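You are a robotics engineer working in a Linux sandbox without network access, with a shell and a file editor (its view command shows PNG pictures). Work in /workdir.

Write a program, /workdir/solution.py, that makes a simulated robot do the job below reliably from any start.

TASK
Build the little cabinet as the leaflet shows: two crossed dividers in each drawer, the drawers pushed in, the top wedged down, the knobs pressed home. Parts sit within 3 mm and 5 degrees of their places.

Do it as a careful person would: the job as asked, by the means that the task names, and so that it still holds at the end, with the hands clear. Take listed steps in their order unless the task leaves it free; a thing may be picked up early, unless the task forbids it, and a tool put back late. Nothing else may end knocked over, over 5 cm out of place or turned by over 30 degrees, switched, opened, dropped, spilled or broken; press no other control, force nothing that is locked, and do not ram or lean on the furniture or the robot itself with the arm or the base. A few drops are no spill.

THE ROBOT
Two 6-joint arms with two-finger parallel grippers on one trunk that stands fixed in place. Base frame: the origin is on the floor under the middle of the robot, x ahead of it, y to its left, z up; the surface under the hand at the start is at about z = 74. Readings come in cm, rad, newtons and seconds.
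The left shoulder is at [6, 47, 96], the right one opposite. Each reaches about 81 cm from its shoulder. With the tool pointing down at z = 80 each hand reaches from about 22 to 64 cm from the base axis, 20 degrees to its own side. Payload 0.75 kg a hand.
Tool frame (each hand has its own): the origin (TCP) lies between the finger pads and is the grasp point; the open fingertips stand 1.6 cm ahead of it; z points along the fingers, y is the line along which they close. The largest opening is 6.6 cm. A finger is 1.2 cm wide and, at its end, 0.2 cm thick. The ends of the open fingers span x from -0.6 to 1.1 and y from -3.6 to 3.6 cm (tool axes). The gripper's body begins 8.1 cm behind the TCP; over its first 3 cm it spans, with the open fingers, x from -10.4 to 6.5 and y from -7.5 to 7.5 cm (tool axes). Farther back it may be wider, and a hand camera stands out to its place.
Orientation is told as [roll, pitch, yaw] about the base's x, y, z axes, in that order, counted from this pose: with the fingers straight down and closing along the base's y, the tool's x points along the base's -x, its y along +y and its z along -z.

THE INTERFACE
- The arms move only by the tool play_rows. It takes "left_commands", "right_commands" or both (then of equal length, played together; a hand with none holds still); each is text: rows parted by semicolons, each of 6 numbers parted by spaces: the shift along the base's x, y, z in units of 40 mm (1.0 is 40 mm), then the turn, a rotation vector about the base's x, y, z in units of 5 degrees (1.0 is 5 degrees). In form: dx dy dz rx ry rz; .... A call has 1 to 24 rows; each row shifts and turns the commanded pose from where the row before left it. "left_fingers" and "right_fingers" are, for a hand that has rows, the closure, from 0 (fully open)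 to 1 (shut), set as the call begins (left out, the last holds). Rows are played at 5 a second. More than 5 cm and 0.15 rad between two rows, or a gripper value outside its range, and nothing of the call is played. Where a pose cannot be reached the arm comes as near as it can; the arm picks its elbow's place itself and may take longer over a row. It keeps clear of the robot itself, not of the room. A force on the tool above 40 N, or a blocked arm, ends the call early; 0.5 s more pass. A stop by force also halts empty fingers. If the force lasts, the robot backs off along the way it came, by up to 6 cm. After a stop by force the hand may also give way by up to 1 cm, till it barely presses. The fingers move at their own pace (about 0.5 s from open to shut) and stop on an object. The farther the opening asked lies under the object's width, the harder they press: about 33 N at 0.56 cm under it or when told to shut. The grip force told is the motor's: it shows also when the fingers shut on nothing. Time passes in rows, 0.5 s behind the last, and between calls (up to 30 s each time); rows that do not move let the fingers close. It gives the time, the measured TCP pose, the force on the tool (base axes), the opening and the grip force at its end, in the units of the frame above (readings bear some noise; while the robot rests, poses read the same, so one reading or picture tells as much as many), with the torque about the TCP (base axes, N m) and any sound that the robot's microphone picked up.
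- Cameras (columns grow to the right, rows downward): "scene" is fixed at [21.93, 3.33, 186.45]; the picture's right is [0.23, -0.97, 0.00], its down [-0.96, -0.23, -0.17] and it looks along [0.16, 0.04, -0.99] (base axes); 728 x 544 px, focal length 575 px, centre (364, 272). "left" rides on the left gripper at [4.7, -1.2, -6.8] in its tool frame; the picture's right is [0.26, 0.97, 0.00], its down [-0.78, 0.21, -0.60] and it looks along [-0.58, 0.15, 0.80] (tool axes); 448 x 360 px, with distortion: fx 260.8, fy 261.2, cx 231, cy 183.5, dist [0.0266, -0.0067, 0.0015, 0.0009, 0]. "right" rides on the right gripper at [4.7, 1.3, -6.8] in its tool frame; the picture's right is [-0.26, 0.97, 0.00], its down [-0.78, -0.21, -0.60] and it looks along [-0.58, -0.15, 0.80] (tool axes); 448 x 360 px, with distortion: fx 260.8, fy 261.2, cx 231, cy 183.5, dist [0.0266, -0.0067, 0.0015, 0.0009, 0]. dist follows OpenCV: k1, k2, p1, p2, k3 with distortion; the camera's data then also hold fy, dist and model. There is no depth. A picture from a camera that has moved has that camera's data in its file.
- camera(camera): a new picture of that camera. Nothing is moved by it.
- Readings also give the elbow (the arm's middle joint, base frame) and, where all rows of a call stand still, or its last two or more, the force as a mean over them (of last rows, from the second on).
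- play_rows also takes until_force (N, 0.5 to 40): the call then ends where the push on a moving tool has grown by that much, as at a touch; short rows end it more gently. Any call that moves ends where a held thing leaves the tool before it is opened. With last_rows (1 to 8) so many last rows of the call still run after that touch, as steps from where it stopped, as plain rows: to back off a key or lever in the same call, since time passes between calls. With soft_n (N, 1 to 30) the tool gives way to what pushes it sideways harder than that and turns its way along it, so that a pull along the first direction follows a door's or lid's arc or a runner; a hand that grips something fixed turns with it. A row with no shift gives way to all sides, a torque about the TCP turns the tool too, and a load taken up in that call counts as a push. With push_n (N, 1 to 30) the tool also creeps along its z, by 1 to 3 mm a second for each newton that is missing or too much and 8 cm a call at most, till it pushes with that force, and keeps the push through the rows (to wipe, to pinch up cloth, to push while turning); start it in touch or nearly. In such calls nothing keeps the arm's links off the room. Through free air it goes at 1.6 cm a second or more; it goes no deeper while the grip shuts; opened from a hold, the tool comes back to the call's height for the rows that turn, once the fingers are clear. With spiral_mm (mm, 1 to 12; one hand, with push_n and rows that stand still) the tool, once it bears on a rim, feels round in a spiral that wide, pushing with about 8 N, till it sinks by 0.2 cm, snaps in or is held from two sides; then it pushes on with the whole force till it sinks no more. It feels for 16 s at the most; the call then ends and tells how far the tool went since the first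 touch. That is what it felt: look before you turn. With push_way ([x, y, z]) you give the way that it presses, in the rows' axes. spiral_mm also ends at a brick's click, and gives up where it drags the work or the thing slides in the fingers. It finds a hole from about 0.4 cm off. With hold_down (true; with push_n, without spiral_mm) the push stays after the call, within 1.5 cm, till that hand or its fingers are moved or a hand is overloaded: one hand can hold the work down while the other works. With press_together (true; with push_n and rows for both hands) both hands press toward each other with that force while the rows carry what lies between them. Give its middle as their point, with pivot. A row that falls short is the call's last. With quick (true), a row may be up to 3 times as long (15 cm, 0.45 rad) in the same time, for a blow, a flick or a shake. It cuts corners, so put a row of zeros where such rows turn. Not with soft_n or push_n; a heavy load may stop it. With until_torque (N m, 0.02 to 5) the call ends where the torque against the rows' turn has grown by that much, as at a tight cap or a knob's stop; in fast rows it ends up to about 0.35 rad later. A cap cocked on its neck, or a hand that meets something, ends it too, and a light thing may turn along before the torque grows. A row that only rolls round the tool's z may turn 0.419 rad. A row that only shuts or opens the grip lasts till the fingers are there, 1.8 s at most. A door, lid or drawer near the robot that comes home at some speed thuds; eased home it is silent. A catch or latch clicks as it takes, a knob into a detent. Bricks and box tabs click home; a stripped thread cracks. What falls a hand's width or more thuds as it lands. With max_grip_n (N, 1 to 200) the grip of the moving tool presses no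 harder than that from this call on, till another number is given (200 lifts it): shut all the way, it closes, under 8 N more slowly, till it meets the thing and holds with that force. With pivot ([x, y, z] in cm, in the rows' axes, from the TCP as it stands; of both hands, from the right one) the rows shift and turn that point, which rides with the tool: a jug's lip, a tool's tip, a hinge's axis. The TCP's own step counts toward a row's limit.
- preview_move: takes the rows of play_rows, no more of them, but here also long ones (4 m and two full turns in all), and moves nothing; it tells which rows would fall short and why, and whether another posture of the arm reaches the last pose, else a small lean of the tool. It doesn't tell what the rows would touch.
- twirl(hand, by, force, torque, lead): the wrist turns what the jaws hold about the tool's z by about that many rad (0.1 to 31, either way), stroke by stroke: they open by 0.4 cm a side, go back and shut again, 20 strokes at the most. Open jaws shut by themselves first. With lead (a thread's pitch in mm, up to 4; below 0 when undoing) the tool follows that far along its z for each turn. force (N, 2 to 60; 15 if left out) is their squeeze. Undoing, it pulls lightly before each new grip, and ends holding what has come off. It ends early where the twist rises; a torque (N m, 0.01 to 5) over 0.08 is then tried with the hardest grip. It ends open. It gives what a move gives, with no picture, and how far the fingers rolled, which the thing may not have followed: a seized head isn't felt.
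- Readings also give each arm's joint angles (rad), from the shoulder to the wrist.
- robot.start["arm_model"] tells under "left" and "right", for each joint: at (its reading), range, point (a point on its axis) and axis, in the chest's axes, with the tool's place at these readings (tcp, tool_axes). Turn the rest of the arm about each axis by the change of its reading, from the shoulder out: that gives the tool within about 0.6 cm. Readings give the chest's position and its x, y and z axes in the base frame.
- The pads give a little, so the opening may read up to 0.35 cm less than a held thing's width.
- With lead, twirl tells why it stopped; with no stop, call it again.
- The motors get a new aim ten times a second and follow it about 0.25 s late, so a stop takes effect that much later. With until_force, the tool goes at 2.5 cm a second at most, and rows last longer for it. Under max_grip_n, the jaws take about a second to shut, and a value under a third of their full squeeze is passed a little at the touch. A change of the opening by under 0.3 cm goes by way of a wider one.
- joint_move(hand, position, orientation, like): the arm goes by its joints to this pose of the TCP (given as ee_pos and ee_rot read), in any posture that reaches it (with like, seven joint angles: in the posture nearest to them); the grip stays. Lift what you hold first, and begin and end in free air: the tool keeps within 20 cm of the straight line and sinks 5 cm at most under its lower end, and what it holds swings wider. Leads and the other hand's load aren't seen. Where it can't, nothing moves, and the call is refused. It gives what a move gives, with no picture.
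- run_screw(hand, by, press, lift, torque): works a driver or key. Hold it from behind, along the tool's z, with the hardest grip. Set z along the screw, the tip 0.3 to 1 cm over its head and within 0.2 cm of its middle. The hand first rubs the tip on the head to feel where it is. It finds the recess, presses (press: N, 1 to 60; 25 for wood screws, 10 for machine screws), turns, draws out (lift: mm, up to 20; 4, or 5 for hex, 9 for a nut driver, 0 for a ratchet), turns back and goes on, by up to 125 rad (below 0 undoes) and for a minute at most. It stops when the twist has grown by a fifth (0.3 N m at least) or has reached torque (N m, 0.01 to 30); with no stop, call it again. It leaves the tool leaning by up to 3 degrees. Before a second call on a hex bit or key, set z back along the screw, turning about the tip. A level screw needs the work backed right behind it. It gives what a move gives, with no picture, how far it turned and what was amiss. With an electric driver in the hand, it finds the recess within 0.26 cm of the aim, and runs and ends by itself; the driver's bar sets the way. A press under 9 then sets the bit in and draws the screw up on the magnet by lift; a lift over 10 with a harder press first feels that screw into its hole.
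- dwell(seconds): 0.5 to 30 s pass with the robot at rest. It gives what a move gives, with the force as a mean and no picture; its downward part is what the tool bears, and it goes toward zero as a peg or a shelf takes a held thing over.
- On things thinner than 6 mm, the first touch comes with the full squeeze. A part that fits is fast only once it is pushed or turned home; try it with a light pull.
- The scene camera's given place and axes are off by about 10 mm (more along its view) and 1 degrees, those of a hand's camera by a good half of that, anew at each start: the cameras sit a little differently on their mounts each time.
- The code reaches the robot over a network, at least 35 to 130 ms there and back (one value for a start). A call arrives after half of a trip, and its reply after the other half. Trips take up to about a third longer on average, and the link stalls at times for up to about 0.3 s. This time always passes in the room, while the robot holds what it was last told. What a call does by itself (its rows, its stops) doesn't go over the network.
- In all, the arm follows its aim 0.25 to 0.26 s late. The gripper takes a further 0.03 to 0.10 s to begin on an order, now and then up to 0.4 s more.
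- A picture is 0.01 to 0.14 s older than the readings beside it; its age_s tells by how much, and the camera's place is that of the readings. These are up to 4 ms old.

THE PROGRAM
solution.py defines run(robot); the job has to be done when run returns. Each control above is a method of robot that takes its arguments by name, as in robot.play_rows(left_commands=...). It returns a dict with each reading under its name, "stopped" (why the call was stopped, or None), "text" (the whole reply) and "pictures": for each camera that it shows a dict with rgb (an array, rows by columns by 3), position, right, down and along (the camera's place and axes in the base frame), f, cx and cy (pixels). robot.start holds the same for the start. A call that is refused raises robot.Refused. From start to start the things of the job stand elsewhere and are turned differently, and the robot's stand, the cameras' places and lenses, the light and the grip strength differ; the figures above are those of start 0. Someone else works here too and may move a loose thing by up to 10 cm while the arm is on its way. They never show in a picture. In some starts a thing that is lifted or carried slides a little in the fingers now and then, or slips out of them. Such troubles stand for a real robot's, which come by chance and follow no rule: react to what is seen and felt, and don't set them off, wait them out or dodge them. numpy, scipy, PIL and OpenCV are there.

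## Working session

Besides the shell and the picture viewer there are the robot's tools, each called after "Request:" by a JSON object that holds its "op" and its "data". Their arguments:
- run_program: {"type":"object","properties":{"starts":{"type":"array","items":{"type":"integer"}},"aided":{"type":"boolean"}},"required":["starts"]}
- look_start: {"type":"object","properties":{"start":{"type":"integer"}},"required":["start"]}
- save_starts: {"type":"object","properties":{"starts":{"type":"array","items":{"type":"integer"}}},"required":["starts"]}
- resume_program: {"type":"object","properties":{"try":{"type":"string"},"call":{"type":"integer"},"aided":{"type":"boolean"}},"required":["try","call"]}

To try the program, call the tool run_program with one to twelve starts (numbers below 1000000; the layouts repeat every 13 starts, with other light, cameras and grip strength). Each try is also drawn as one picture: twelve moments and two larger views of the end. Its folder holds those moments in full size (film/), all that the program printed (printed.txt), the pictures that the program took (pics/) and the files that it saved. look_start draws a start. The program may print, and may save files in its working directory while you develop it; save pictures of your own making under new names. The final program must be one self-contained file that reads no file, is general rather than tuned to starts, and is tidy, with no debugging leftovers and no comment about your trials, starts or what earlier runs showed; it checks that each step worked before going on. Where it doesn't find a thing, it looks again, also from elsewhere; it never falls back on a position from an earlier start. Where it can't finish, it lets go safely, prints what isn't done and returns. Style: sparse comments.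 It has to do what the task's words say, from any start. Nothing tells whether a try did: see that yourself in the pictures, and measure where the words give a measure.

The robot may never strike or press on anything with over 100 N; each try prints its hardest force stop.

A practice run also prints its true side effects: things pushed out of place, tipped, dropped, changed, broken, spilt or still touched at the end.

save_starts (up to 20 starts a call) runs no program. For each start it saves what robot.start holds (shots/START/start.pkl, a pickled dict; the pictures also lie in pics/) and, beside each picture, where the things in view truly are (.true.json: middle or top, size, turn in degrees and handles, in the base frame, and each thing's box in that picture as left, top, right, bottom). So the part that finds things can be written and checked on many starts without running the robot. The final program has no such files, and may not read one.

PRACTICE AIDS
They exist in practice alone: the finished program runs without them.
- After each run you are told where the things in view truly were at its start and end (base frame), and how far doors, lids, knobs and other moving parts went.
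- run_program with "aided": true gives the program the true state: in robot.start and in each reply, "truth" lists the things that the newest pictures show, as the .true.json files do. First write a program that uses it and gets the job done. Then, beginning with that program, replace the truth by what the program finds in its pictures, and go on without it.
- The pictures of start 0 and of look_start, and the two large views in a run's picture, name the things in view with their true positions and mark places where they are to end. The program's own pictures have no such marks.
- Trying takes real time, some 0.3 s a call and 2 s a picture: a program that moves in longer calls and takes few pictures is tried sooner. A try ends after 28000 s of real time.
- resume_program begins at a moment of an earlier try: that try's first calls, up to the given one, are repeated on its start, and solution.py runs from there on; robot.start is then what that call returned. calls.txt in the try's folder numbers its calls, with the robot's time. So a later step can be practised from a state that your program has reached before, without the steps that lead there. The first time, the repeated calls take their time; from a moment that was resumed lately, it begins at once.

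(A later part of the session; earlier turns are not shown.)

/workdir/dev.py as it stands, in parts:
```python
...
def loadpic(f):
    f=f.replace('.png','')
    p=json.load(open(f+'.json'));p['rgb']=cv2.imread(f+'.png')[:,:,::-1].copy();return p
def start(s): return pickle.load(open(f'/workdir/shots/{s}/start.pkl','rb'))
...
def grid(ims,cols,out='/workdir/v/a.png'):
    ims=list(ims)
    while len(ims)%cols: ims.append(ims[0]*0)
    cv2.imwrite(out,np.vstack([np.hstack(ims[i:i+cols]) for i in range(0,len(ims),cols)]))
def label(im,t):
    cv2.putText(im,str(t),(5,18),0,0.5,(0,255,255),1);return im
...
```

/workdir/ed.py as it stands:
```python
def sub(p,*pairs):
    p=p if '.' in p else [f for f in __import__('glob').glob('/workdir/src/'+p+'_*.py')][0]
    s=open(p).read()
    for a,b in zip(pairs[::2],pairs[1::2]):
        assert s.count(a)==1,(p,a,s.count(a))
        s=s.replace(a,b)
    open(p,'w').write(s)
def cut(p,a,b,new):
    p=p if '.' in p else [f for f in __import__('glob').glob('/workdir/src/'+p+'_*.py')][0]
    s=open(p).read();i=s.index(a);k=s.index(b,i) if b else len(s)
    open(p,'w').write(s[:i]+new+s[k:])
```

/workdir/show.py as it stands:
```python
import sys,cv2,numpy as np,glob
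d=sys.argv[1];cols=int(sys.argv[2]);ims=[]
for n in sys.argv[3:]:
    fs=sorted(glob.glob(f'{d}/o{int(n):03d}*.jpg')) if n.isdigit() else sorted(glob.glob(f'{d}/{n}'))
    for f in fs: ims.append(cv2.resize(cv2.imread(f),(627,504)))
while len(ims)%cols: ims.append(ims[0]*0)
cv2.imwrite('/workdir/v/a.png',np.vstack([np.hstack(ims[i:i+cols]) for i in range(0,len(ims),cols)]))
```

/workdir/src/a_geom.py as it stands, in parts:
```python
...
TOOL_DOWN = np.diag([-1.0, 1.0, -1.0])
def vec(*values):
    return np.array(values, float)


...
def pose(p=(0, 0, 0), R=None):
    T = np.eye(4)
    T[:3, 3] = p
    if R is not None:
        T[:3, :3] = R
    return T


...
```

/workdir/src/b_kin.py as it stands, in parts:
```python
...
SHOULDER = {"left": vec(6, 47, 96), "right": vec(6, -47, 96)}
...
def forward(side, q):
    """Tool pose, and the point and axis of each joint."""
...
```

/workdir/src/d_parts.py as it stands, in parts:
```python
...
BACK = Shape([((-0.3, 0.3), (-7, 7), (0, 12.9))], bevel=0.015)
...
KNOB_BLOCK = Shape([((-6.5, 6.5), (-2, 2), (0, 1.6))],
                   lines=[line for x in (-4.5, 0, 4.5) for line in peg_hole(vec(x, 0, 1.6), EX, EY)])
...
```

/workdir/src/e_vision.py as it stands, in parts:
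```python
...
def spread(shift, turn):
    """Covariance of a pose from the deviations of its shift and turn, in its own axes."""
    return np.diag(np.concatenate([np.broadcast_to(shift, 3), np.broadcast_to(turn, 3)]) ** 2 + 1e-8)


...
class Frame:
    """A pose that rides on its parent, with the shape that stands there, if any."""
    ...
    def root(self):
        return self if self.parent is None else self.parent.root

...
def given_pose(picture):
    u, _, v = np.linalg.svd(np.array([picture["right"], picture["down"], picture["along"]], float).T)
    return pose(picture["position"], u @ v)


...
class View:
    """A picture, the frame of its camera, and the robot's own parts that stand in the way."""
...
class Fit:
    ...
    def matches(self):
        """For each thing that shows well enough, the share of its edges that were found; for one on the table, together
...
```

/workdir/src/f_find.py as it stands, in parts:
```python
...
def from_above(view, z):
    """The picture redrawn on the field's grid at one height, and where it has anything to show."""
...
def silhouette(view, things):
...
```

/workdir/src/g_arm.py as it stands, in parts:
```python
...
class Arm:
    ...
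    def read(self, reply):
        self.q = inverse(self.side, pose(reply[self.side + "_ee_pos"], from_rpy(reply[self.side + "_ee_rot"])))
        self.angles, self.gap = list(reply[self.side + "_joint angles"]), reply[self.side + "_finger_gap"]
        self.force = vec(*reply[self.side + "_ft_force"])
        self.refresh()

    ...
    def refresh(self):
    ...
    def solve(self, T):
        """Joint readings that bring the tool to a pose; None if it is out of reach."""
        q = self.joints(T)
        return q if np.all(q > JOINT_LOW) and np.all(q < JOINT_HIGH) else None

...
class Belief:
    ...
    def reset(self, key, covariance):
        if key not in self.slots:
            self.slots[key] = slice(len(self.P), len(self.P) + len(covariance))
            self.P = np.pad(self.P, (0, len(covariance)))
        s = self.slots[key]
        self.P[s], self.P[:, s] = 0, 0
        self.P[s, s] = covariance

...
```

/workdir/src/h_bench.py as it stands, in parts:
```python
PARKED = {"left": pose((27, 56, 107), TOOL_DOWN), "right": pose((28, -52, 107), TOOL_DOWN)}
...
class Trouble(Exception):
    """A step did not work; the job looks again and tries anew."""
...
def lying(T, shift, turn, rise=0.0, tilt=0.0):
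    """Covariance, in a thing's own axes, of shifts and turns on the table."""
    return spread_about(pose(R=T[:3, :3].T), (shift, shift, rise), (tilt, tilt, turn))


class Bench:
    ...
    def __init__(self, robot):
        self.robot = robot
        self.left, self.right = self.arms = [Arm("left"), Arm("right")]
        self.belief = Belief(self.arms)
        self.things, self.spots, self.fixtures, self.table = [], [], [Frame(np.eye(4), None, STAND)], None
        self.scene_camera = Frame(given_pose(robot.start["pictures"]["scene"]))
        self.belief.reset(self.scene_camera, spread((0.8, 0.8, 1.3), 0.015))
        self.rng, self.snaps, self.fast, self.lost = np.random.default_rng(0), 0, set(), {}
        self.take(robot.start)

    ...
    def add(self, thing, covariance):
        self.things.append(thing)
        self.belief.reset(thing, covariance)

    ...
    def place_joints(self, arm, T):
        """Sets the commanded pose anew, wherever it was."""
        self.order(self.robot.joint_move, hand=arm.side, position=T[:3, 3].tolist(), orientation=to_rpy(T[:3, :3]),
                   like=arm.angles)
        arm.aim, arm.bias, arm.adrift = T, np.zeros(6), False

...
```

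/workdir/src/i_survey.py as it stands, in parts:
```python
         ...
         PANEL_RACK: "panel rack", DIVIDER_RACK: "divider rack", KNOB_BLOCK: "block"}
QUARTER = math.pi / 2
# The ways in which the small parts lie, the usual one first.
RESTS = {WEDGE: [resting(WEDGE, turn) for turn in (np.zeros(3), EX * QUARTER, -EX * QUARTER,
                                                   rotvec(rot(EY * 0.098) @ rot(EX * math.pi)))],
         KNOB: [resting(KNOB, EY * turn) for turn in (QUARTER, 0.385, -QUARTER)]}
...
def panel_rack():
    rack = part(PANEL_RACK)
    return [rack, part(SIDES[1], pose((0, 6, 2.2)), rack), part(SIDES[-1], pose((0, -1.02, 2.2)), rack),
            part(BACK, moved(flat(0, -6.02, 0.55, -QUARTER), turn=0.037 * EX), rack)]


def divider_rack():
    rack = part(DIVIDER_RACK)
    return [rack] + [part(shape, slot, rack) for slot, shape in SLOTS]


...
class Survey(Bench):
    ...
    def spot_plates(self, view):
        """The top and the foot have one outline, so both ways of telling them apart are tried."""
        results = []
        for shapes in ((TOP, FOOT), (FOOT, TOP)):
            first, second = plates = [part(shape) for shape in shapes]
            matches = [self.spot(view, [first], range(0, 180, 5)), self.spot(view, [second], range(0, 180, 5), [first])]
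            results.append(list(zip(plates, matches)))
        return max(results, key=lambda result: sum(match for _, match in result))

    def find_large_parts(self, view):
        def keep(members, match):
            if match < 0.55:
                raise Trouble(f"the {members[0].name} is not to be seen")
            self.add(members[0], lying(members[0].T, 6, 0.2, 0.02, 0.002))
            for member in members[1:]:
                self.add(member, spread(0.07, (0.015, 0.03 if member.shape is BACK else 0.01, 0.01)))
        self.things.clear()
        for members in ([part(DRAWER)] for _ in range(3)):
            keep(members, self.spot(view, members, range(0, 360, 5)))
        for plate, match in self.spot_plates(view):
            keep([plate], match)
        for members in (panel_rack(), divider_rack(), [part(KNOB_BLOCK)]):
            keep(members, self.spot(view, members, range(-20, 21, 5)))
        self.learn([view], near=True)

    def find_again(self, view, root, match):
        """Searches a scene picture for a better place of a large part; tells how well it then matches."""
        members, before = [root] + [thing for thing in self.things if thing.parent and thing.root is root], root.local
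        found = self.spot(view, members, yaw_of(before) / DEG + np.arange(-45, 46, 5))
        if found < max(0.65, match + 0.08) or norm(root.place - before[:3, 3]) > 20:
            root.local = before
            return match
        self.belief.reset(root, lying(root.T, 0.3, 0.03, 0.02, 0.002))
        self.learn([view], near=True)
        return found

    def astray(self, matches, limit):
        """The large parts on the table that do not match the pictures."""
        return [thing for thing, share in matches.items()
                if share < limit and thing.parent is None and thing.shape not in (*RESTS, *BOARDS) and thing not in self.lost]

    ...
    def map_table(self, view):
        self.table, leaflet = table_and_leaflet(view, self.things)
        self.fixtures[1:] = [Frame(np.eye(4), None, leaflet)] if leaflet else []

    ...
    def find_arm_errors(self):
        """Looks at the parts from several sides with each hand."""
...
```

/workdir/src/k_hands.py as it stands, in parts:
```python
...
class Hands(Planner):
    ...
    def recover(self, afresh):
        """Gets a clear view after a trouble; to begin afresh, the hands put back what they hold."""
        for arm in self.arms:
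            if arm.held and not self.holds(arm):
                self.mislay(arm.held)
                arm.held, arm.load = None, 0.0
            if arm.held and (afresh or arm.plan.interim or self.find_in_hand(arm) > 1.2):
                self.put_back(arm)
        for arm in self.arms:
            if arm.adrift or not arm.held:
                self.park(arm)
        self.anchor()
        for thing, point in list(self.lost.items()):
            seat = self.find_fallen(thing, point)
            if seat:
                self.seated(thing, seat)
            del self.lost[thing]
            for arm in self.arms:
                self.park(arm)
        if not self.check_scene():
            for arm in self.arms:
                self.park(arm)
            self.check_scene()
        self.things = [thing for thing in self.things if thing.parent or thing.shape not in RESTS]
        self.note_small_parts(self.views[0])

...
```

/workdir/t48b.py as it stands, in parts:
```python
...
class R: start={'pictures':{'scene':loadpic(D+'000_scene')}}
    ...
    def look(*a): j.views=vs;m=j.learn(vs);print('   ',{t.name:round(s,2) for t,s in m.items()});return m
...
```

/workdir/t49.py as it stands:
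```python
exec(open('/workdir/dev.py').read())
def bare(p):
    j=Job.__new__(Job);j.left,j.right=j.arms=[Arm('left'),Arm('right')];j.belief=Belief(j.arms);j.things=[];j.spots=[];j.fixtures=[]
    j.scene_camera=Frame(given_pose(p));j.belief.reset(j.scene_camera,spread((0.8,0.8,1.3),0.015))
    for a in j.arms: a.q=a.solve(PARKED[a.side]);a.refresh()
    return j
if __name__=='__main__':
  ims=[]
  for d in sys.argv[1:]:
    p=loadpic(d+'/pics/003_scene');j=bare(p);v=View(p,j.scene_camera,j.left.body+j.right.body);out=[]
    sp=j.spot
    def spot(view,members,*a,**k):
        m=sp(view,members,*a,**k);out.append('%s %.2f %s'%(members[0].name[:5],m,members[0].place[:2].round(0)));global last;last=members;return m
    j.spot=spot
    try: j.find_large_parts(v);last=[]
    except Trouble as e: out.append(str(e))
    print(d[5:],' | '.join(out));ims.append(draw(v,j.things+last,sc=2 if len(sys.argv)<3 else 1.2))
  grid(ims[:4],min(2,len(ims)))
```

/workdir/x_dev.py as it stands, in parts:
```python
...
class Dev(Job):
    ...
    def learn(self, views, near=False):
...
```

```bash
cd /workdir && python3 - <<'E'
from ed import *
cut('i', "    def find_large_parts(self, view):", "    def find_again(", '''    def whole_table(self):
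        """A scene view pieced together from pictures with the arms in several places; it leaves them parked."""
        images, weights = [], []
        for k, place in enumerate((vec(47, 56, 110), vec(38, 16, 110), None)):
            for arm in self.arms:
                own = vec(1, np.sign(SHOULDER[arm.side][1]), 1)
                self.place_joints(arm, PARKED[arm.side] if place is None else pose(place * own, TOOL_DOWN))
            view = self.view()
            clear = cv2.distanceTransform(np.uint8(~silhouette(view, view.blockers)), cv2.DIST_L2, 3)
            images.append(view.rgb), weights.append(np.exp(clear.clip(0, 50) / 3 + k)[..., None])
        rgb = np.sum(np.multiply(images, weights), 0) / np.sum(weights, 0)
        return View({**self.robot.start["pictures"]["scene"], "rgb": rgb.round().astype(np.uint8)}, self.scene_camera)

    def find_large_parts(self, view):
        """Finds them all anew, and corrects the camera's pose by them; tells how well each then matches."""
        def keep(root, *members):
            self.add(root, lying(root.T, 6, 0.2, 0.02, 0.002))
            for member in members:
                self.add(member, spread(0.07, (0.015, 0.03 if member.shape is BACK else 0.01, 0.01)))
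        self.things.clear()
        self.belief.reset(self.scene_camera, spread((0.8, 0.8, 1.3), 0.015))
        for drawer in (part(DRAWER) for _ in range(3)):
            self.spot(view, [drawer], range(0, 360, 5))
            keep(drawer)
        for plate in self.spot_plates(view):
            keep(plate)
        for members in (panel_rack(), divider_rack(), [part(KNOB_BLOCK)]):
            self.spot(view, members, range(-20, 21, 5))
            keep(*members)
        return self.learn([view], near=True)

''')
sub('i', """            matches = [self.spot(view, [first], range(0, 180, 5)), self.spot(view, [second], range(0, 180, 5), [first])]
            results.append(list(zip(plates, matches)))
        return max(results, key=lambda result: sum(match for _, match in result))
""", """            match = self.spot(view, [first], range(0, 180, 5)) + self.spot(view, [second], range(0, 180, 5), [first])
            results.append((match, plates))
        return max(results, key=lambda result: result[0])[1]
""")
sub('h', "        self.belief.reset(self.scene_camera, spread((0.8, 0.8, 1.3), 0.015))\n", "")
sub('m', """        for arm in self.arms:
            self.place_joints(arm, PARKED[arm.side])
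        view = self.view()
        self.find_large_parts(view)
        self.map_table(view)
        self.find_arm_errors()
        self.look(None)
        self.map_table(self.views[0])
""", """        view = self.whole_table()
        self.find_large_parts(view)
        for thing in self.astray(self.find_large_parts(view), 0.58):
            raise Trouble(f"the {thing.name} is not to be seen")
        self.map_table(view)
        self.find_arm_errors()
        self.look(None)
        self.map_table(view)
""")
E
cat > t51.py <<'E'
exec(open('/workdir/t49.py').read().split("if __name__")[0])
ims=[]
for f in ('runs/042_start47/pics/000_scene','shots/112/pics/000_scene','shots/103/pics/000_scene','shots/5/pics/000_scene'):
    p=loadpic(f);j=bare(p);im=p['rgb'][:,:,::-1].copy();best=0
    for k,place in enumerate((vec(47,56,110),vec(38,16,110),None)):
        for a in j.arms:
            a.q=a.solve(PARKED[a.side] if place is None else pose(place*vec(1,np.sign(SHOULDER[a.side][1]),1),TOOL_DOWN));a.refresh()
        v=View(p,j.scene_camera,j.left.body+j.right.body);s=silhouette(v,v.blockers)
        cv2.drawContours(im,cv2.findContours(np.uint8(s),cv2.RETR_LIST,1)[0],-1,[(255,0,0),(0,255,0),(0,0,255)][k],1)
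        best=np.maximum(best,cv2.distanceTransform(np.uint8(~s),cv2.DIST_L2,3))
    im[best<12]=im[best<12]//2+np.uint8([100,0,100]);ims.append(im)
grid(ims,2)
E
python3 t51.py
```

```text
(no output)
```

View /workdir/v/a.png

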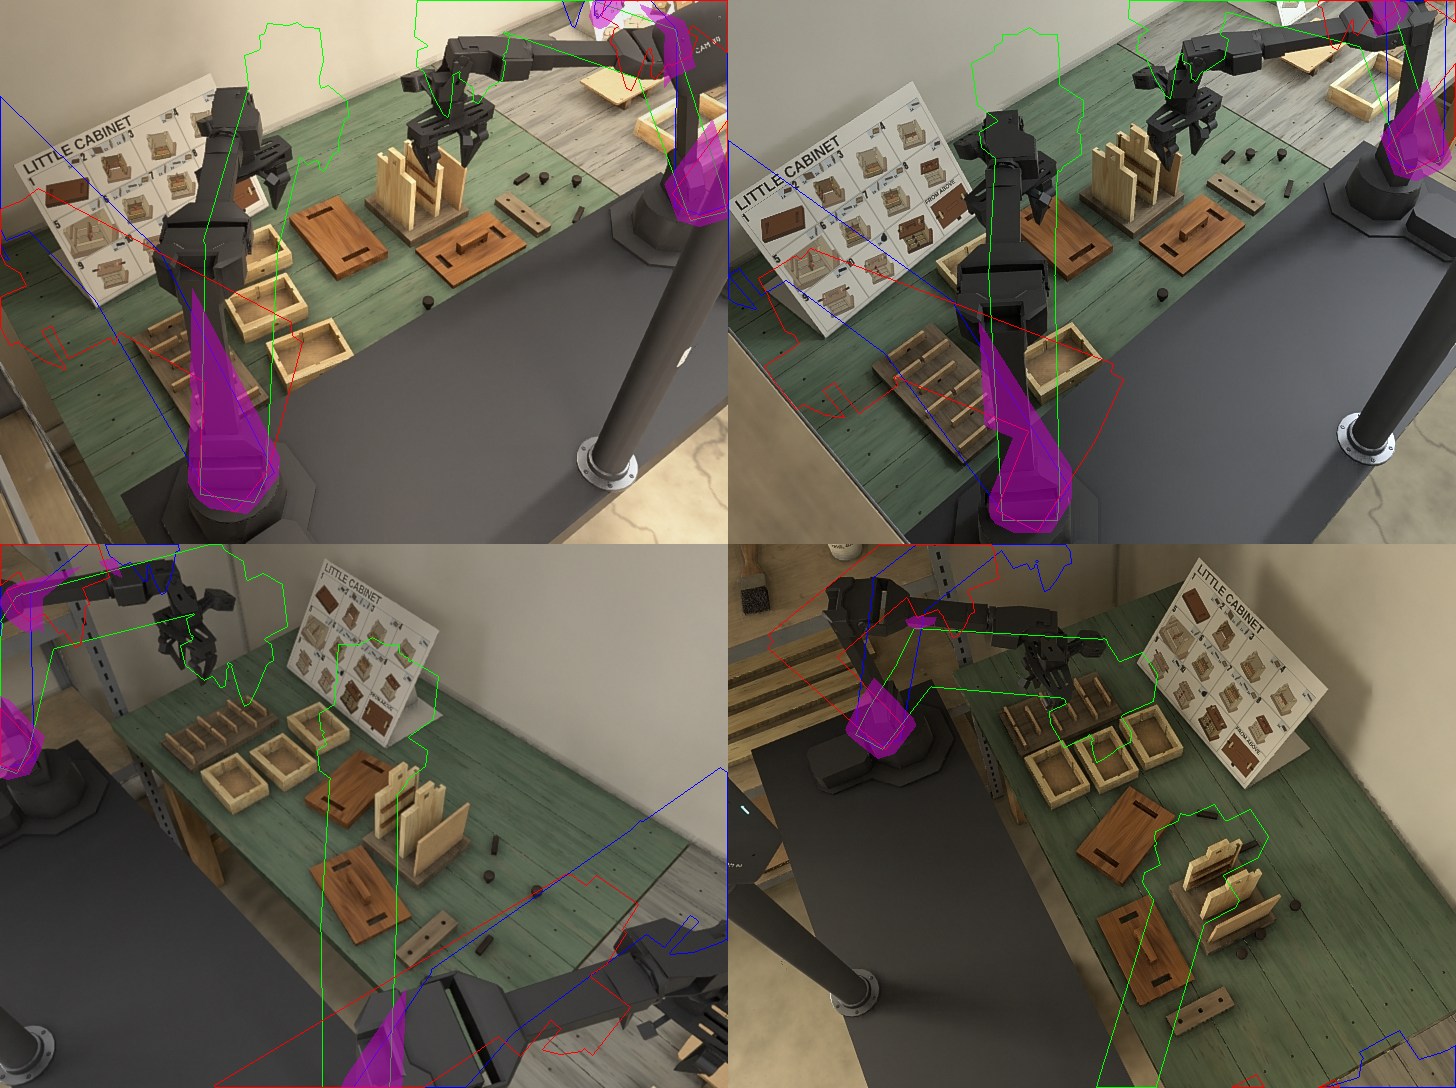

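```bash
cd /workdir && python3 - <<'E'
from ed import *
sub('i', """        for k, place in enumerate((vec(47, 56, 110), vec(38, 16, 110), None)):
            for arm in self.arms:
                own = vec(1, np.sign(SHOULDER[arm.side][1]), 1)
                self.place_joints(arm, PARKED[arm.side] if place is None else pose(place * own, TOOL_DOWN))
""", """        for k, stations in enumerate(STATIONS):
            for side, T in stations.items():
                self.place_joints(getattr(self, side), T)
""")
sub('i', "QUARTER = math.pi / 2\n", """QUARTER = math.pi / 2
STATIONS = ({"left": pose((48, 56, 110), TOOL_DOWN), "right": pose((30, 3, 108), TOOL_DOWN)},
            {"right": pose((48, -54, 110), TOOL_DOWN), "left": pose((30, -3, 108), TOOL_DOWN)}, PARKED)
""")
sub('m', "0.58):", "0.5):")
s=open('t51.py').read()
s=s.replace("for k,place in enumerate((vec(47,56,110),vec(38,16,110),None)):","for k,S in enumerate(STATIONS):").replace("a.solve(PARKED[a.side] if place is None else pose(place*vec(1,np.sign(SHOULDER[a.side][1]),1),TOOL_DOWN));","a.solve(S[a.side]);print(a.q);").replace("'shots/103/pics/000_scene','shots/5/pics/000_scene'","")
open('t51.py','w').write(s)
E
python3 t51.py | head -6
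```

```text
[0.21 0.27 1.08 0.   1.79 0.21]
NoneTraceback (most recent call last):
  File "/workdir/t51.py", line 7, in <module>
    a.q=a.solve(S[a.side]);print(a.q);a.refresh()
                                      ~~~~~~~~~^^
  File "/workdir/src/g_arm.py", line 40, in refresh
    T, points, axes = forward(self.side, self.q + self.zero)
                                         ~~~~~~~^~~~~~~~~~~
TypeError: unsupported operand type(s) for +: 'NoneType' and 'float'
```

View /workdir/v/a.png

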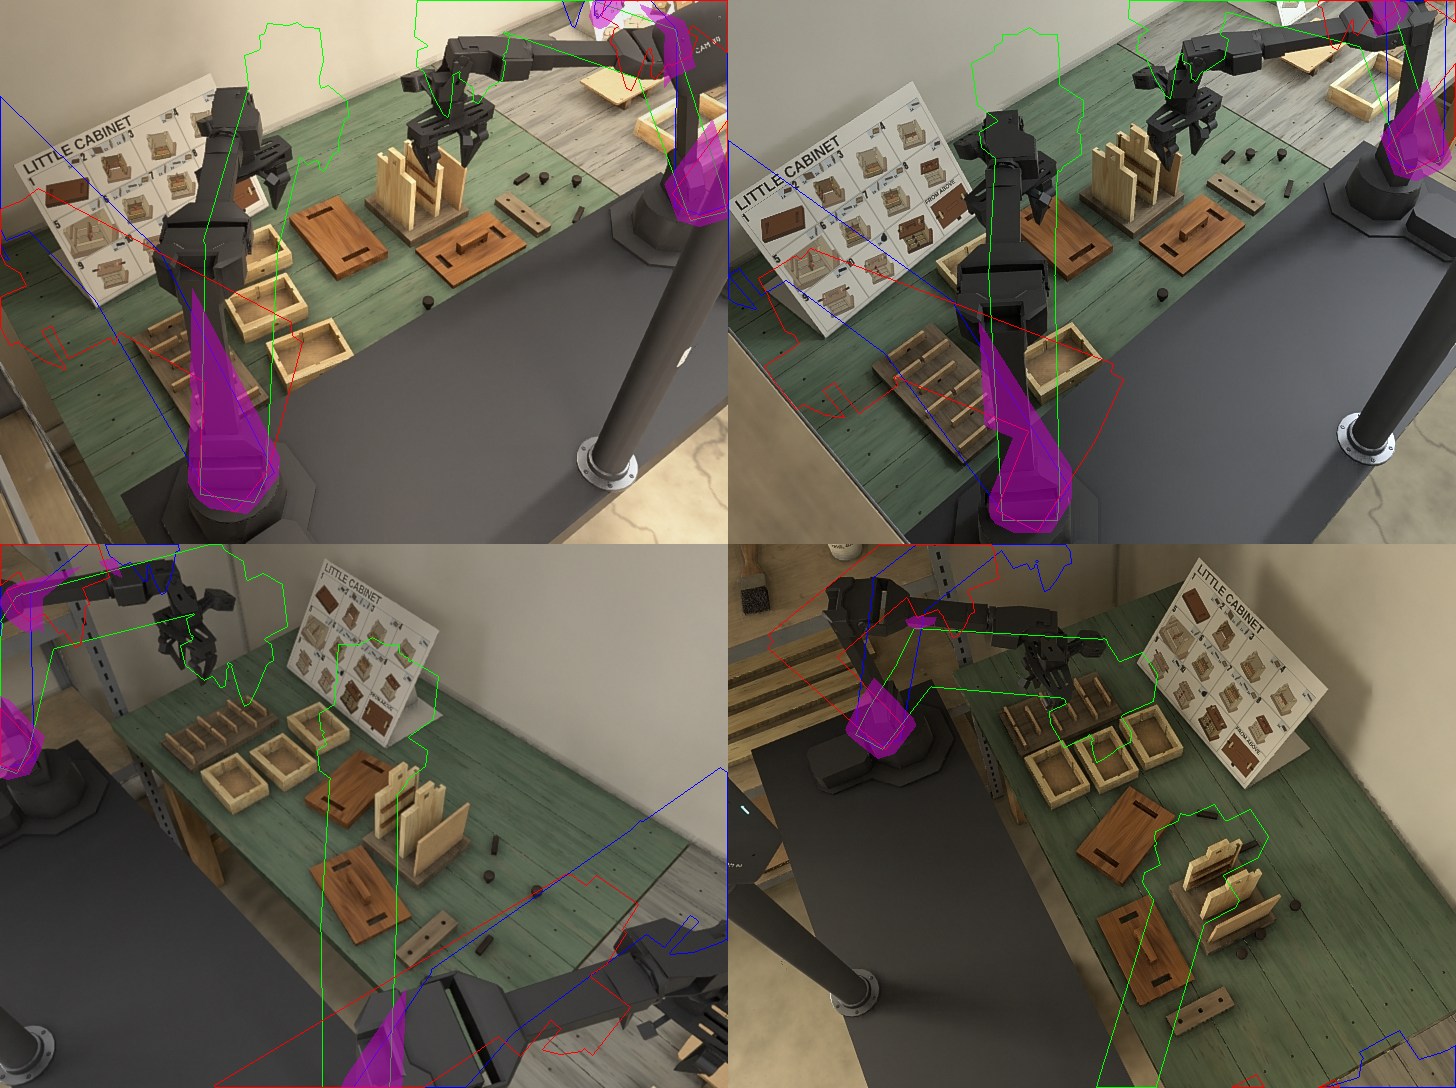

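```bash
cd /workdir && awk '/===== knob1/{f=1} f' runs/042_start33/log.txt | head -60 | cut -c1-190
```

```text
 1037 c687  ===== knob1
 1037 c688   look 196S 0.1s 
 1056 c693   look 197S 0.1s 
 1060 c695   look 198R 0.0s 
 1064 c697   look 199R 0.0s 
 1064 c697   look 200R 0.0s knob 0.58(0.5)
 1064 c697  HANDY knob [ 69.49 -40.55  74.88] [-0.38 -0.    0.93]
 1064 c697  HANDY done False
 1064 c697  SHOVE knob [ 69.49 -40.55  74.88]
 1085 c704  RECOVER False no grip brings the knob to its place [0.01, 0.03]
 1094 c707   look 201S 0.1s 
 1097 c709   look 202R 0.0s 
 1097 c709   look 203R 0.0s 
 1097 c709  GRASP knob right cost 2.26 lean 13 short 0.0 tip [-1.03  0.   -0.45] z [ 0.57  0.   -0.82] x [-0.82  0.   -0.57]
 1103 c711   look 204R 0.0s knob 0.00(0.0)
 1103 c711   look 205R 0.2s 
 1107 c714    closed gap 2.19 grip 28.4 off mm [-0.45  0.    0.21]
 1109 c716  RECOVER True the knob is not to be seen in the hand [0.01, 2.19]
 1111 c718  RECOVER False the knob is not to be seen in the hand [0.01, 2.19]
 1111 c719  RECOVER True the knob is not to be seen in the hand [0.01, 2.19]
 1114 c721  RECOVER False the knob is not to be seen in the hand [0.01, 2.19]
 1114 c722  RECOVER True the knob is not to be seen in the hand [0.01, 2.19]
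 1116 c724  RECOVER False the knob is not to be seen in the hand [0.01, 2.19]
 1116 c725  TROUBLE the knob is not to be seen in the hand [0.01, 2.19]
 1116 c725  ===== knob2
 1116 c726   look 206S 0.1s 
 1126 c729  RECOVER False the knob is not to be seen in the hand [0.01, 2.22]
 1126 c730  RECOVER True the knob is not to be seen in the hand [0.01, 2.22]
 1135 c733  RECOVER False the knob is not to be seen in the hand [0.01, 2.22]
 1135 c734  RECOVER True the knob is not to be seen in the hand [0.01, 2.22]
 1138 c736  RECOVER False the knob is not to be seen in the hand [0.01, 2.22]
 1138 c737  RECOVER True the knob is not to be seen in the hand [0.01, 2.22]
 1141 c739  RECOVER False the knob is not to be seen in the hand [0.01, 2.22]
 1141 c740  TROUBLE the knob is not to be seen in the hand [0.01, 2.22]
 1141 c740  ===== check
 1141 c741   look 207S 0.1s 
 1151 c744   look 208L 0.2s knob 0.72(0.9)
 1151 c744   look 209L 0.3s drawer 0.93(1.9) knob 0.66(1.6)
 1154 c746   look 210L 0.2s 
 1154 c746   look 211L 0.4s drawer 0.91(1.4) long_div 0.57(1.3)
 1156 c748   look 212L 0.2s 
 1156 c748   look 213L 0.4s drawer 0.93(1.0)
 1160 c750   look 214L 0.1s drawer 0.90(1.5)
 1160 c750   look 215L 0.3s wedge 0.70(0.9)
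 1164 c752   look 216L 0.1s drawer 0.43(0.1)
 1164 c752   look 217L 0.5s drawer 0.98(1.5)
 1164 c752   look 218L 0.2s 
```

```bash
cd /workdir && python3 - <<'E'
from ed import *
cut('i', 'STATIONS = (', '# The ways in which', '''STATIONS = [{side: forward(side, vec(swing * sign, lean, bend, 0, 1.6, 0))[0] for side, (swing, lean, bend) in (
    (outer, (0.18, 0.3, 1.0)), (inner, (-1.15, 0.6, 0.65))) for sign in [np.sign(SHOULDER[side][1])]}
    for outer, inner in itertools.permutations(SHOULDER)] + [PARKED]
''')
E
sed -i 's/print(a.q);/print(a.q,S[a.side][:3,3],S[a.side][:3,2]);/' t51.py; python3 t51.py | head -6; cp v/a.png v/b.png; python3 show.py runs/042_start33 3 199 200 202 203 204 205; cp v/a.png v/c.png;  ls runs/042_start33/pics/*.png | tail -28 | xargs -n1 basename | tr '\n' ' '
```

```text
[ 0.18  0.3   1.   -0.    1.6   0.  ] [ 53.46  55.64 111.53] [ 0.24  0.04 -0.97]
[ 1.15  0.6   0.65  0.    1.6  -0.  ] [ 28.9    4.18 107.72] [ 0.12  0.26 -0.96]
[-1.15  0.6   0.65 -0.    1.6   0.  ] [ 28.9   -4.18 107.72] [ 0.12 -0.26 -0.96]
[-0.18  0.3   1.    0.    1.6  -0.  ] [ 53.46 -55.64 111.53] [ 0.24 -0.04 -0.97]
[ 0.4  -0.43  1.96  0.    1.61  0.4 ] [ 27.  56. 107.] [ 0.  0. -1.]
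[-0.22 -0.44  1.97  0.    1.61 -0.22] [ 28. -52. 107.] [ 0.  0. -1.]
738_right.png 740_right.png 750_scene.png 752_right.png 754_right.png 759_right.png 761_right.png 762_right.png 764_right.png 765_right.png 767_right.png 768_right.png 769_scene.png 772_right.png 773_right.png 776_right.png 777_right.png 779_right.png 780_right.png 782_right.png 783_right.png 784_scene.png 787_left.png 789_left.png 791_left.png 793_left.png 795_left.png 799_right.png 
```

View /workdir/v/b.png

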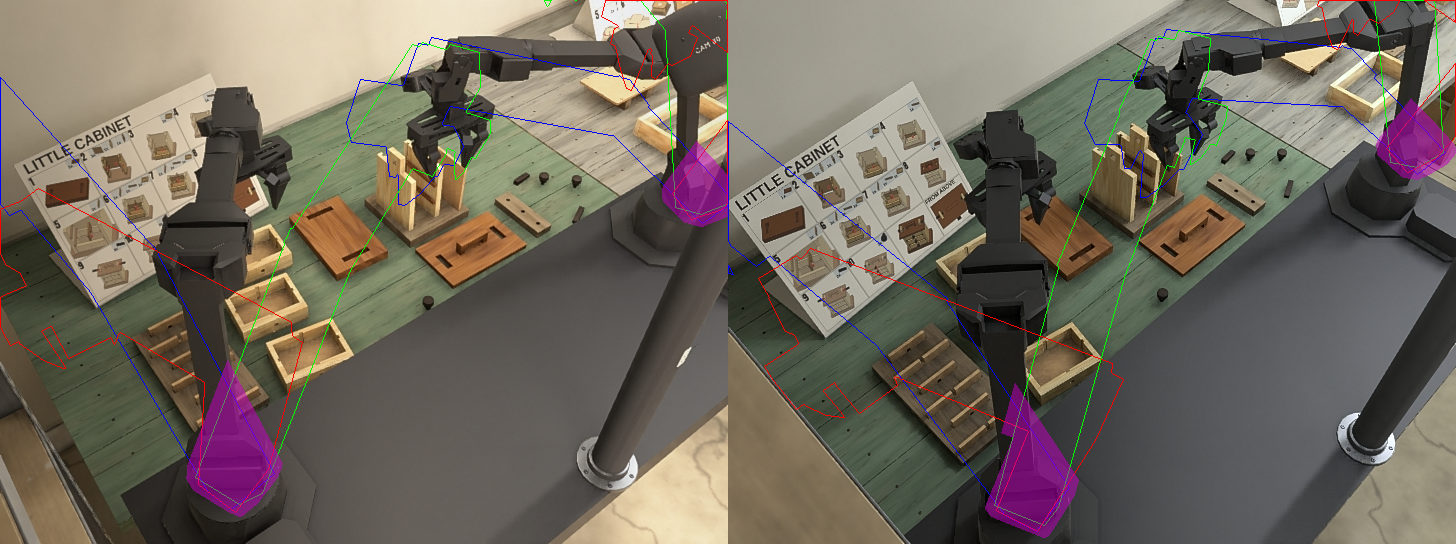

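View /workdir/v/c.png

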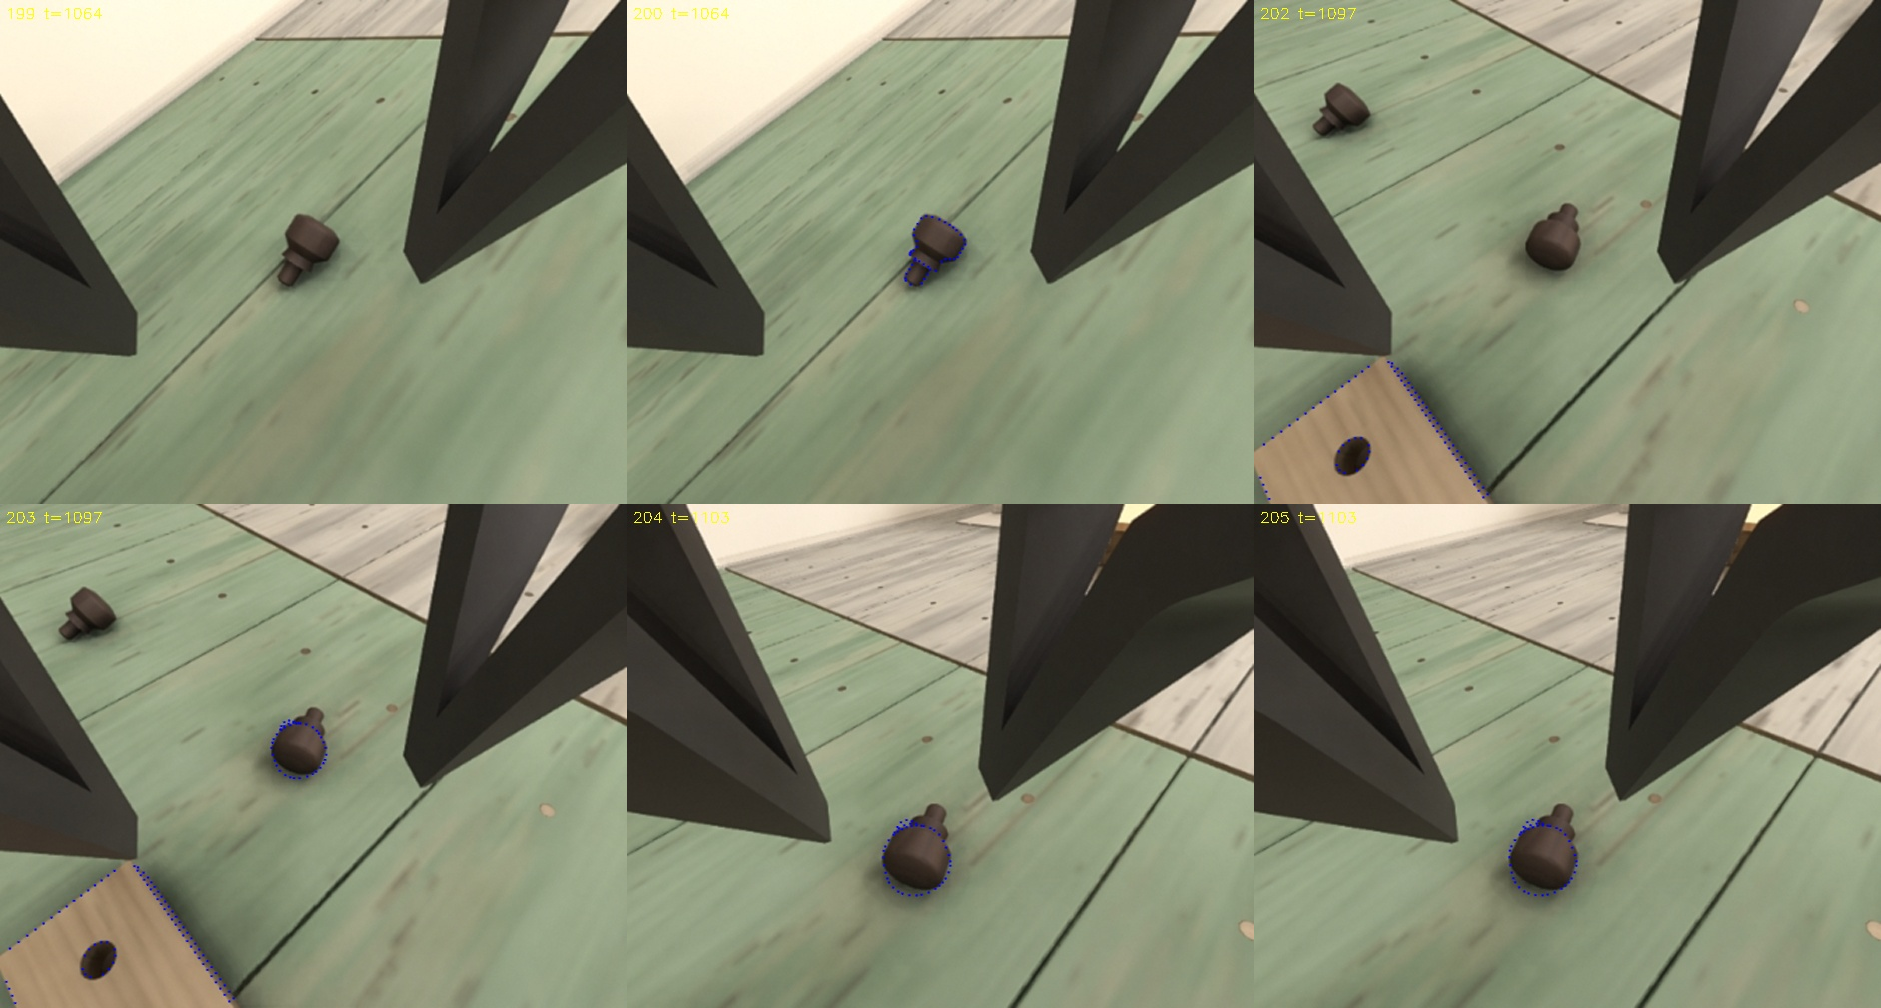

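```bash
cd /workdir && python3 - <<'E'
import cv2,numpy as np,glob,json
exec(open('/workdir/t49.py').read().split("if __name__")[0])
ims=[]
for s in (33,41,30,36,31):
    fs=sorted(glob.glob(f'runs/042_start{s}/pics/*_scene.png'),key=lambda f:int(f.split('/')[-1].split('_')[0]))
    for f in (fs[1],fs[-1]):
        p=loadpic(f);v=View(p,Frame(given_pose(p)));im=from_above(v,75)[0]
        im=im[int((22-8)*4):int((80-8)*4),int((68-58)*4):int((68+16)*4)][::-1,::-1,::-1].clip(0,255).astype(np.uint8)
        ims.append(label(cv2.resize(im,None,fx=1.3,fy=1.3,interpolation=cv2.INTER_CUBIC),f'{s} {f[-14:]}'))
grid(ims[::2]+ims[1::2],5)
E
for s in 41 30 36; do echo "#### $s"; awk '/===== knob1/{f=1} f' runs/042_start$s/log.txt | grep -v "lag\|bear\|lean \[\|BEAR\|FACE" | awk '!/ look / || /knob/' | head -42 | cut -c1-150; done
```

```text
#### 41
 1188 c781  ===== knob1
 1188 c782   look 229S 0.1s drawer 0.80(0.6) drawer 0.95(0.8) left_sid 0.89(0.5) wedge 0.69(0.5) knob 0.77(0.5)
 1192 c784  GRASP knob right cost 2.10 lean 45 short 0.0 tip [-0.96  0.1  -0.38] z [ 0.71  0.18 -0.68] x [ 0.71 -0.18  0.68]
 1209 c790    closed gap 2.03 grip 33.4 off mm [0.42 0.   0.08]
 1211 c792  RECOVER False the knob is not to be seen in the hand [0.0, 2.03]
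 1211 c793   look 233R 0.1s knob 0.53(0.7)
 1211 c793     in hand mm [ 0.47 -0.09 -0.59] deg [-0.07 -2.94  0.01] gap 2.03 knob 
 1230 c799   look 235R 0.2s left_sid 0.66(0.5) knob 0.75(1.4)
 1230 c799     in hand SLID mm [ 1.45  0.22 -3.64] deg [-0.13 -4.76  0.23] gap 2.03 knob 
 1239 c804   look 237L 0.2s short_di 0.34(0.1) knob 0.23(0.1)
 1239 c804   look 238L 0.6s short_di 0.37(0.0) knob 0.61(1.5)
 1251 c819   look 240LR 0.9s drawer 0.64(0.6) drawer 0.84(0.7) drawer 0.92(0.7) top 0.64(0.7) foot 0.76(0.7) left_sid 0.79(0.7) right_si 0.75(0.5) div
 1290 c849   look 242R 0.3s drawer 0.89(0.7) drawer 0.92(0.7) drawer 0.95(0.7) top 0.52(0.8) foot 0.79(0.8) left_sid 0.70(0.8) knob 0.63(0.5) knob 0.7
 1310 c854   look 243L 0.5s top 0.26(0.1) knob 0.52(1.0)
   !! 872 None ['heard: snap']
 1338 c876   look 245L 0.6s drawer 0.85(0.7) drawer 0.86(0.7) drawer 0.77(0.7) top 0.23(0.8) foot 0.69(0.8) left_sid 0.77(0.8) knob 0.65(0.7) knob 0.7
 1338 c876  ===== knob2
 1424 c902  RECOVER False no knob is to be seen [6.6, 6.55]
 1498 c933  RECOVER True no knob is to be seen [6.6, 6.55]
 1638 c989  RECOVER False no knob is to be seen [6.6, 6.55]
 1711 c1019 RECOVER True no knob is to be seen [6.6, 6.55]
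 1786 c1050 RECOVER False no knob is to be seen [6.6, 6.55]
 1860 c1081 RECOVER True no knob is to be seen [6.6, 6.55]
 1934 c1112 RECOVER False no knob is to be seen [6.6, 6.55]
 1990 c1131 GRASP knob right cost 2.83 lean 23 short 0.0 tip [-0.96  0.   -0.39] z [ 0.71  0.   -0.71] x [ 0.71 -0.    0.71]
 2004 c1134  look 351R 0.1s block 0.40(0.0) knob 0.25(0.0)
 2004 c1134  look 352R 0.3s knob 0.33(0.0)
 2004 c1134  look 353R 0.3s knob 0.34(0.0)
 2004 c1134  look 354R 0.3s knob 0.40(0.0)
 2004 c1134 TROUBLE the knob is not where it was [6.6, 3.74]
 2004 c1134 ===== check
 2010 c1137  look 357L 0.4s drawer 0.78(1.5) left_sid 0.42(0.1) long_div 0.51(1.4) short_di 0.51(1.4) knob 0.74(1.4)
 2012 c1139  look 359L 0.8s drawer 0.71(1.2) top 0.08(0.0) long_div 0.21(1.0) short_di 0.24(0.1) knob 0.87(1.2)
 2015 c1141  look 360L 0.2s drawer 0.86(0.4) wedge 0.45(0.0) knob 0.66(0.4)
#### 30
 1110 c714  ===== knob1
 1130 c722  GRASP knob right cost 2.94 lean 55 short 0.0 tip [-1.03  0.   -0.45] z [ 0.57  0.   -0.82] x [ 0.82 -0.    0.57]
 1140 c725   look 213R 0.1s knob 0.00(0.0)
 1140 c725   look 214R 0.1s knob 0.62(1.7)
 1141 c727   look 215R 0.0s knob 0.65(0.4)
 1146 c732    closed gap 2.05 grip 32.8 off mm [ 7.97 -0.   -0.78]
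 1148 c734     in hand SLID mm [ 7.17  0.3  -1.85] deg [-0.06  1.01  0.38] gap 2.05 knob 
 1155 c738  GRASP knob right cost 2.94 lean 55 short 0.0 tip [-1.03  0.   -0.45] z [ 0.57  0.   -0.82] x [ 0.82 -0.    0.57]
 1156 c740   look 217R 0.1s knob 0.69(1.1)
 1162 c745    closed gap 2.01 grip 32.9 off mm [ 2.35 -0.   -0.19]
 1163 c747     in hand mm [0.84 0.55 2.24] deg [-0.2  -1.46  0.66] gap 2.01 knob 
 1184 c752   look 219R 0.4s left_sid 0.36(0.3) right_si 0.81(0.5) knob 0.69(1.5)
 1184 c752     in hand mm [0.91 0.53 2.25] deg [-0.22 -1.6   0.64] gap 2.01 knob 
 1194 c757   look 221L 0.2s left_sid 0.31(0.5) knob 0.71(0.4) knob 0.21(0.4)
 1194 c757   look 222L 0.9s left_sid 0.31(0.1) knob 0.61(3.9)
 1202 c765   look 223LR 1.7s drawer 0.88(0.4) drawer 0.89(1.5) left_sid 0.30(0.4) long_div 0.56(1.4) short_di 0.38(1.3) knob 0.67(0.4)
 1240 c794   look 225R 0.5s drawer 0.93(0.5) drawer 0.94(0.5) drawer 0.93(0.7) top 0.75(0.5) foot 0.75(0.5) left_sid 0.29(0.5) right_si 0.65(0.5) knob
   !! 817 None ['heard: snap']
 1289 c821   look 228L 0.5s drawer 0.73(0.5) top 0.00(0.6) long_div 0.26(0.4) knob 0.63(0.5) knob 0.67(1.5)
 1289 c821  ===== knob2
 1340 c844  RECOVER False no knob is to be seen [6.62, 6.59]
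 1358 c851   look 241R 0.0s knob 0.59(0.5)
 1358 c851  HANDY knob [ 27.11 -34.12  74.88] [-0.38 -0.    0.93]
 1358 c851  HANDY done False
 1358 c851  SHOVE knob [ 27.11 -34.12  74.88]
 1382 c858  RECOVER True no grip brings the knob to its place [6.62, 0.0]
 1390 c862  GRASP knob right cost 2.79 lean 13 short 0.0 tip [-1.03  0.23 -0.39] z [ 0.57  0.41 -0.71] x [ 0.82 -0.29  0.5 ]
 1403 c865   look 245R 0.1s knob 0.54(0.7)
 1409 c870    closed gap 2.02 grip 33.1 off mm [-1.55  0.   -0.22]
 1410 c872   look 246R 0.1s knob 0.56(0.5)
 1410 c872     in hand mm [-0.29 -0.05 -2.25] deg [ 0.04 -0.28 -0.08] gap 2.02 knob 
 1418 c875   look 247R 0.5s drawer 0.91(0.4) drawer 0.97(0.4) top 0.91(0.4) left_sid 0.19(0.4) knob 0.38(0.3) knob 0.69(0.5)
 1418 c875     in hand mm [ 0.19 -0.01 -3.06] deg [ 0.07 -3.35 -0.07] gap 2.02 knob 
 1421 c877   look 248R 0.2s left_sid 0.20(0.0) knob 0.47(0.0)
 1428 c880   look 249L 0.3s left_sid 0.43(0.2) knob 0.40(0.1)
 1428 c880   look 250L 0.3s left_sid 0.44(0.0) knob 0.55(1.5)
 1434 c888   look 251LR 1.1s drawer 0.86(1.9) left_sid 0.33(0.4) wedge 0.66(0.4) knob 0.62(1.2)
 1471 c917   look 253R 0.4s drawer 0.32(0.7) drawer 0.85(0.7) drawer 0.94(0.7) top 0.91(0.7) foot 0.70(0.7) left_sid 0.37(0.7) right_si 0.79(0.5) wedg
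 1471 c917   look 254R 0.7s drawer 0.97(1.1) left_sid 0.37(0.0) knob 0.70(1.6)
 1490 c922   look 255L 0.4s left_sid 0.20(0.4) knob 0.68(1.0)
   !! 942 None ['heard: snap']
 1521 c946   look 257L 0.4s drawer 0.55(0.5) top 0.70(0.5) left_sid 0.35(0.3) knob 0.73(0.4) knob 0.70(0.4) knob 0.90(2.4)
#### 36
 1135 c747  ===== knob1
 1146 c751  GRASP knob right cost 2.45 lean 35 short 0.0 tip [-0.9   0.08 -0.3 ] z [ 0.82  0.15 -0.55] x [ 0.57 -0.21  0.79]
 1154 c753   look 205R 0.0s knob 0.00(0.0)
 1154 c753   look 206R 0.2s knob 0.00(0.0)
 1154 c753   look 207R 0.1s knob 0.00(0.0)
 1154 c753   look 208R 0.2s knob 0.00(0.0)
 1154 c753  RECOVER False the knob is not where it was [0.0, 3.77]
 1172 c758   look 209S 0.7s knob 0.36(0.0)
 1177 c760  GRASP knob right cost 2.34 lean 35 short 0.0 tip [-0.9   0.08 -0.3 ] z [ 0.82  0.15 -0.55] x [ 0.57 -0.21  0.79]
 1195 c765    closed gap 2.02 grip 33.3 off mm [-0.85  0.    0.58]
 1197 c767     in hand mm [ 1.19  0.2  -1.77] deg [ 0.35 -3.05 -0.2 ] gap 2.02 knob 
 1212 c771   look 214R 0.3s right_si 0.90(0.5) knob 0.82(0.5) knob 0.84(2.2)
 1212 c771     in hand mm [ 1.37  0.39 -1.9 ] deg [ 0.59 -3.22 -0.25] gap 2.02 knob 
 1221 c776   look 216L 0.2s top 0.49(0.3) wedge 0.31(0.3) knob 0.26(0.1)
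 1221 c776   look 217L 0.5s wedge 0.35(0.0) knob 0.66(2.0)
 1227 c784   look 218LR 1.1s drawer 0.84(1.4) left_sid 0.79(0.5) wedge 0.35(0.5) knob 0.59(0.7)
 1263 c813   look 220R 0.3s drawer 0.91(0.8) drawer 0.83(0.9) drawer 0.91(0.9) foot 0.84(0.9) left_sid 0.85(0.8) right_si 0.82(0.9) knob 0.59(0.8) kno
 1288 c820   look 222R 0.2s knob 0.43(0.3)
   !! 836 None ['heard: snap']
 1310 c840   look 223L 0.2s drawer 0.91(0.7) drawer 0.87(0.7) drawer 0.96(0.7) foot 0.81(0.7) left_sid 0.73(0.7) right_si 0.85(0.7) knob 0.74(0.7) kno
 1310 c840  ===== knob2
 1310 c841   look 224S 0.1s drawer 0.92(0.6) drawer 0.95(0.6) drawer 0.89(0.6) top 0.65(0.6) foot 0.77(0.6) left_sid 0.81(0.6) wedge 0.64(0.6) knob 0.
 1375 c868  RECOVER False no knob is to be seen [6.6, 6.59]
 1393 c875  HANDY knob [ 66.99 -25.02  74.88] [-0.38 -0.    0.93]
 1393 c875  HANDY done False
 1393 c875  SHOVE knob [ 66.99 -25.02  74.88]
 1410 c880  RECOVER True no grip brings the knob to its place [6.6, 0.0]
 1419 c884  HANDY knob [ 62.48 -30.42  74.88] [-0.38  0.    0.93]
 1419 c884  HANDY done False
 1419 c884  SHOVE knob [ 62.48 -30.42  74.88]
 1437 c890  RECOVER False no grip brings the knob to its place [6.6, 0.0]
 1445 c894  GRASP knob right cost 2.66 lean 13 short 0.0 tip [-1.03  0.23 -0.39] z [ 0.57  0.41 -0.71] x [ 0.82 -0.29  0.5 ]
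 1455 c898    closed gap 2.03 grip 33.0 off mm [-1.17 -0.   -0.58]
 1456 c900     in hand mm [ 0.23  0.11 -3.09] deg [0.04 0.73 0.01] gap 2.03 knob 
 1468 c903   look 248R 0.3s knob 0.62(0.6)
 1468 c903     in hand SLID mm [ 0.92  0.16 -4.63] deg [ 0.1  -3.22 -0.04] gap 2.03 knob 
 1476 c907   look 250L 0.3s wedge 0.46(0.2) knob 0.09(0.2)
 1476 c907   look 251L 0.4s wedge 0.46(0.0) knob 0.63(2.3)
 1483 c915   look 252LR 1.7s drawer 0.38(1.4) drawer 0.57(1.4) drawer 0.89(2.6) top 0.51(1.5) foot 0.57(1.5) left_sid 0.78(1.5) right_si 0.70(1.2) wed
 1483 c915   look 253LR 0.8s drawer 0.92(0.7) wedge 0.50(0.1) knob 0.58(0.5)
 1523 c945   look 256R 0.4s drawer 0.28(2.8) drawer 0.93(2.8) drawer 0.20(2.8) top 0.72(2.9) foot 0.69(2.9) left_sid 0.89(2.8) right_si 0.90(2.5) knob
 1523 c945   look 257R 0.4s drawer 0.97(1.8) drawer 0.85(0.8) knob 0.70(2.8)
```

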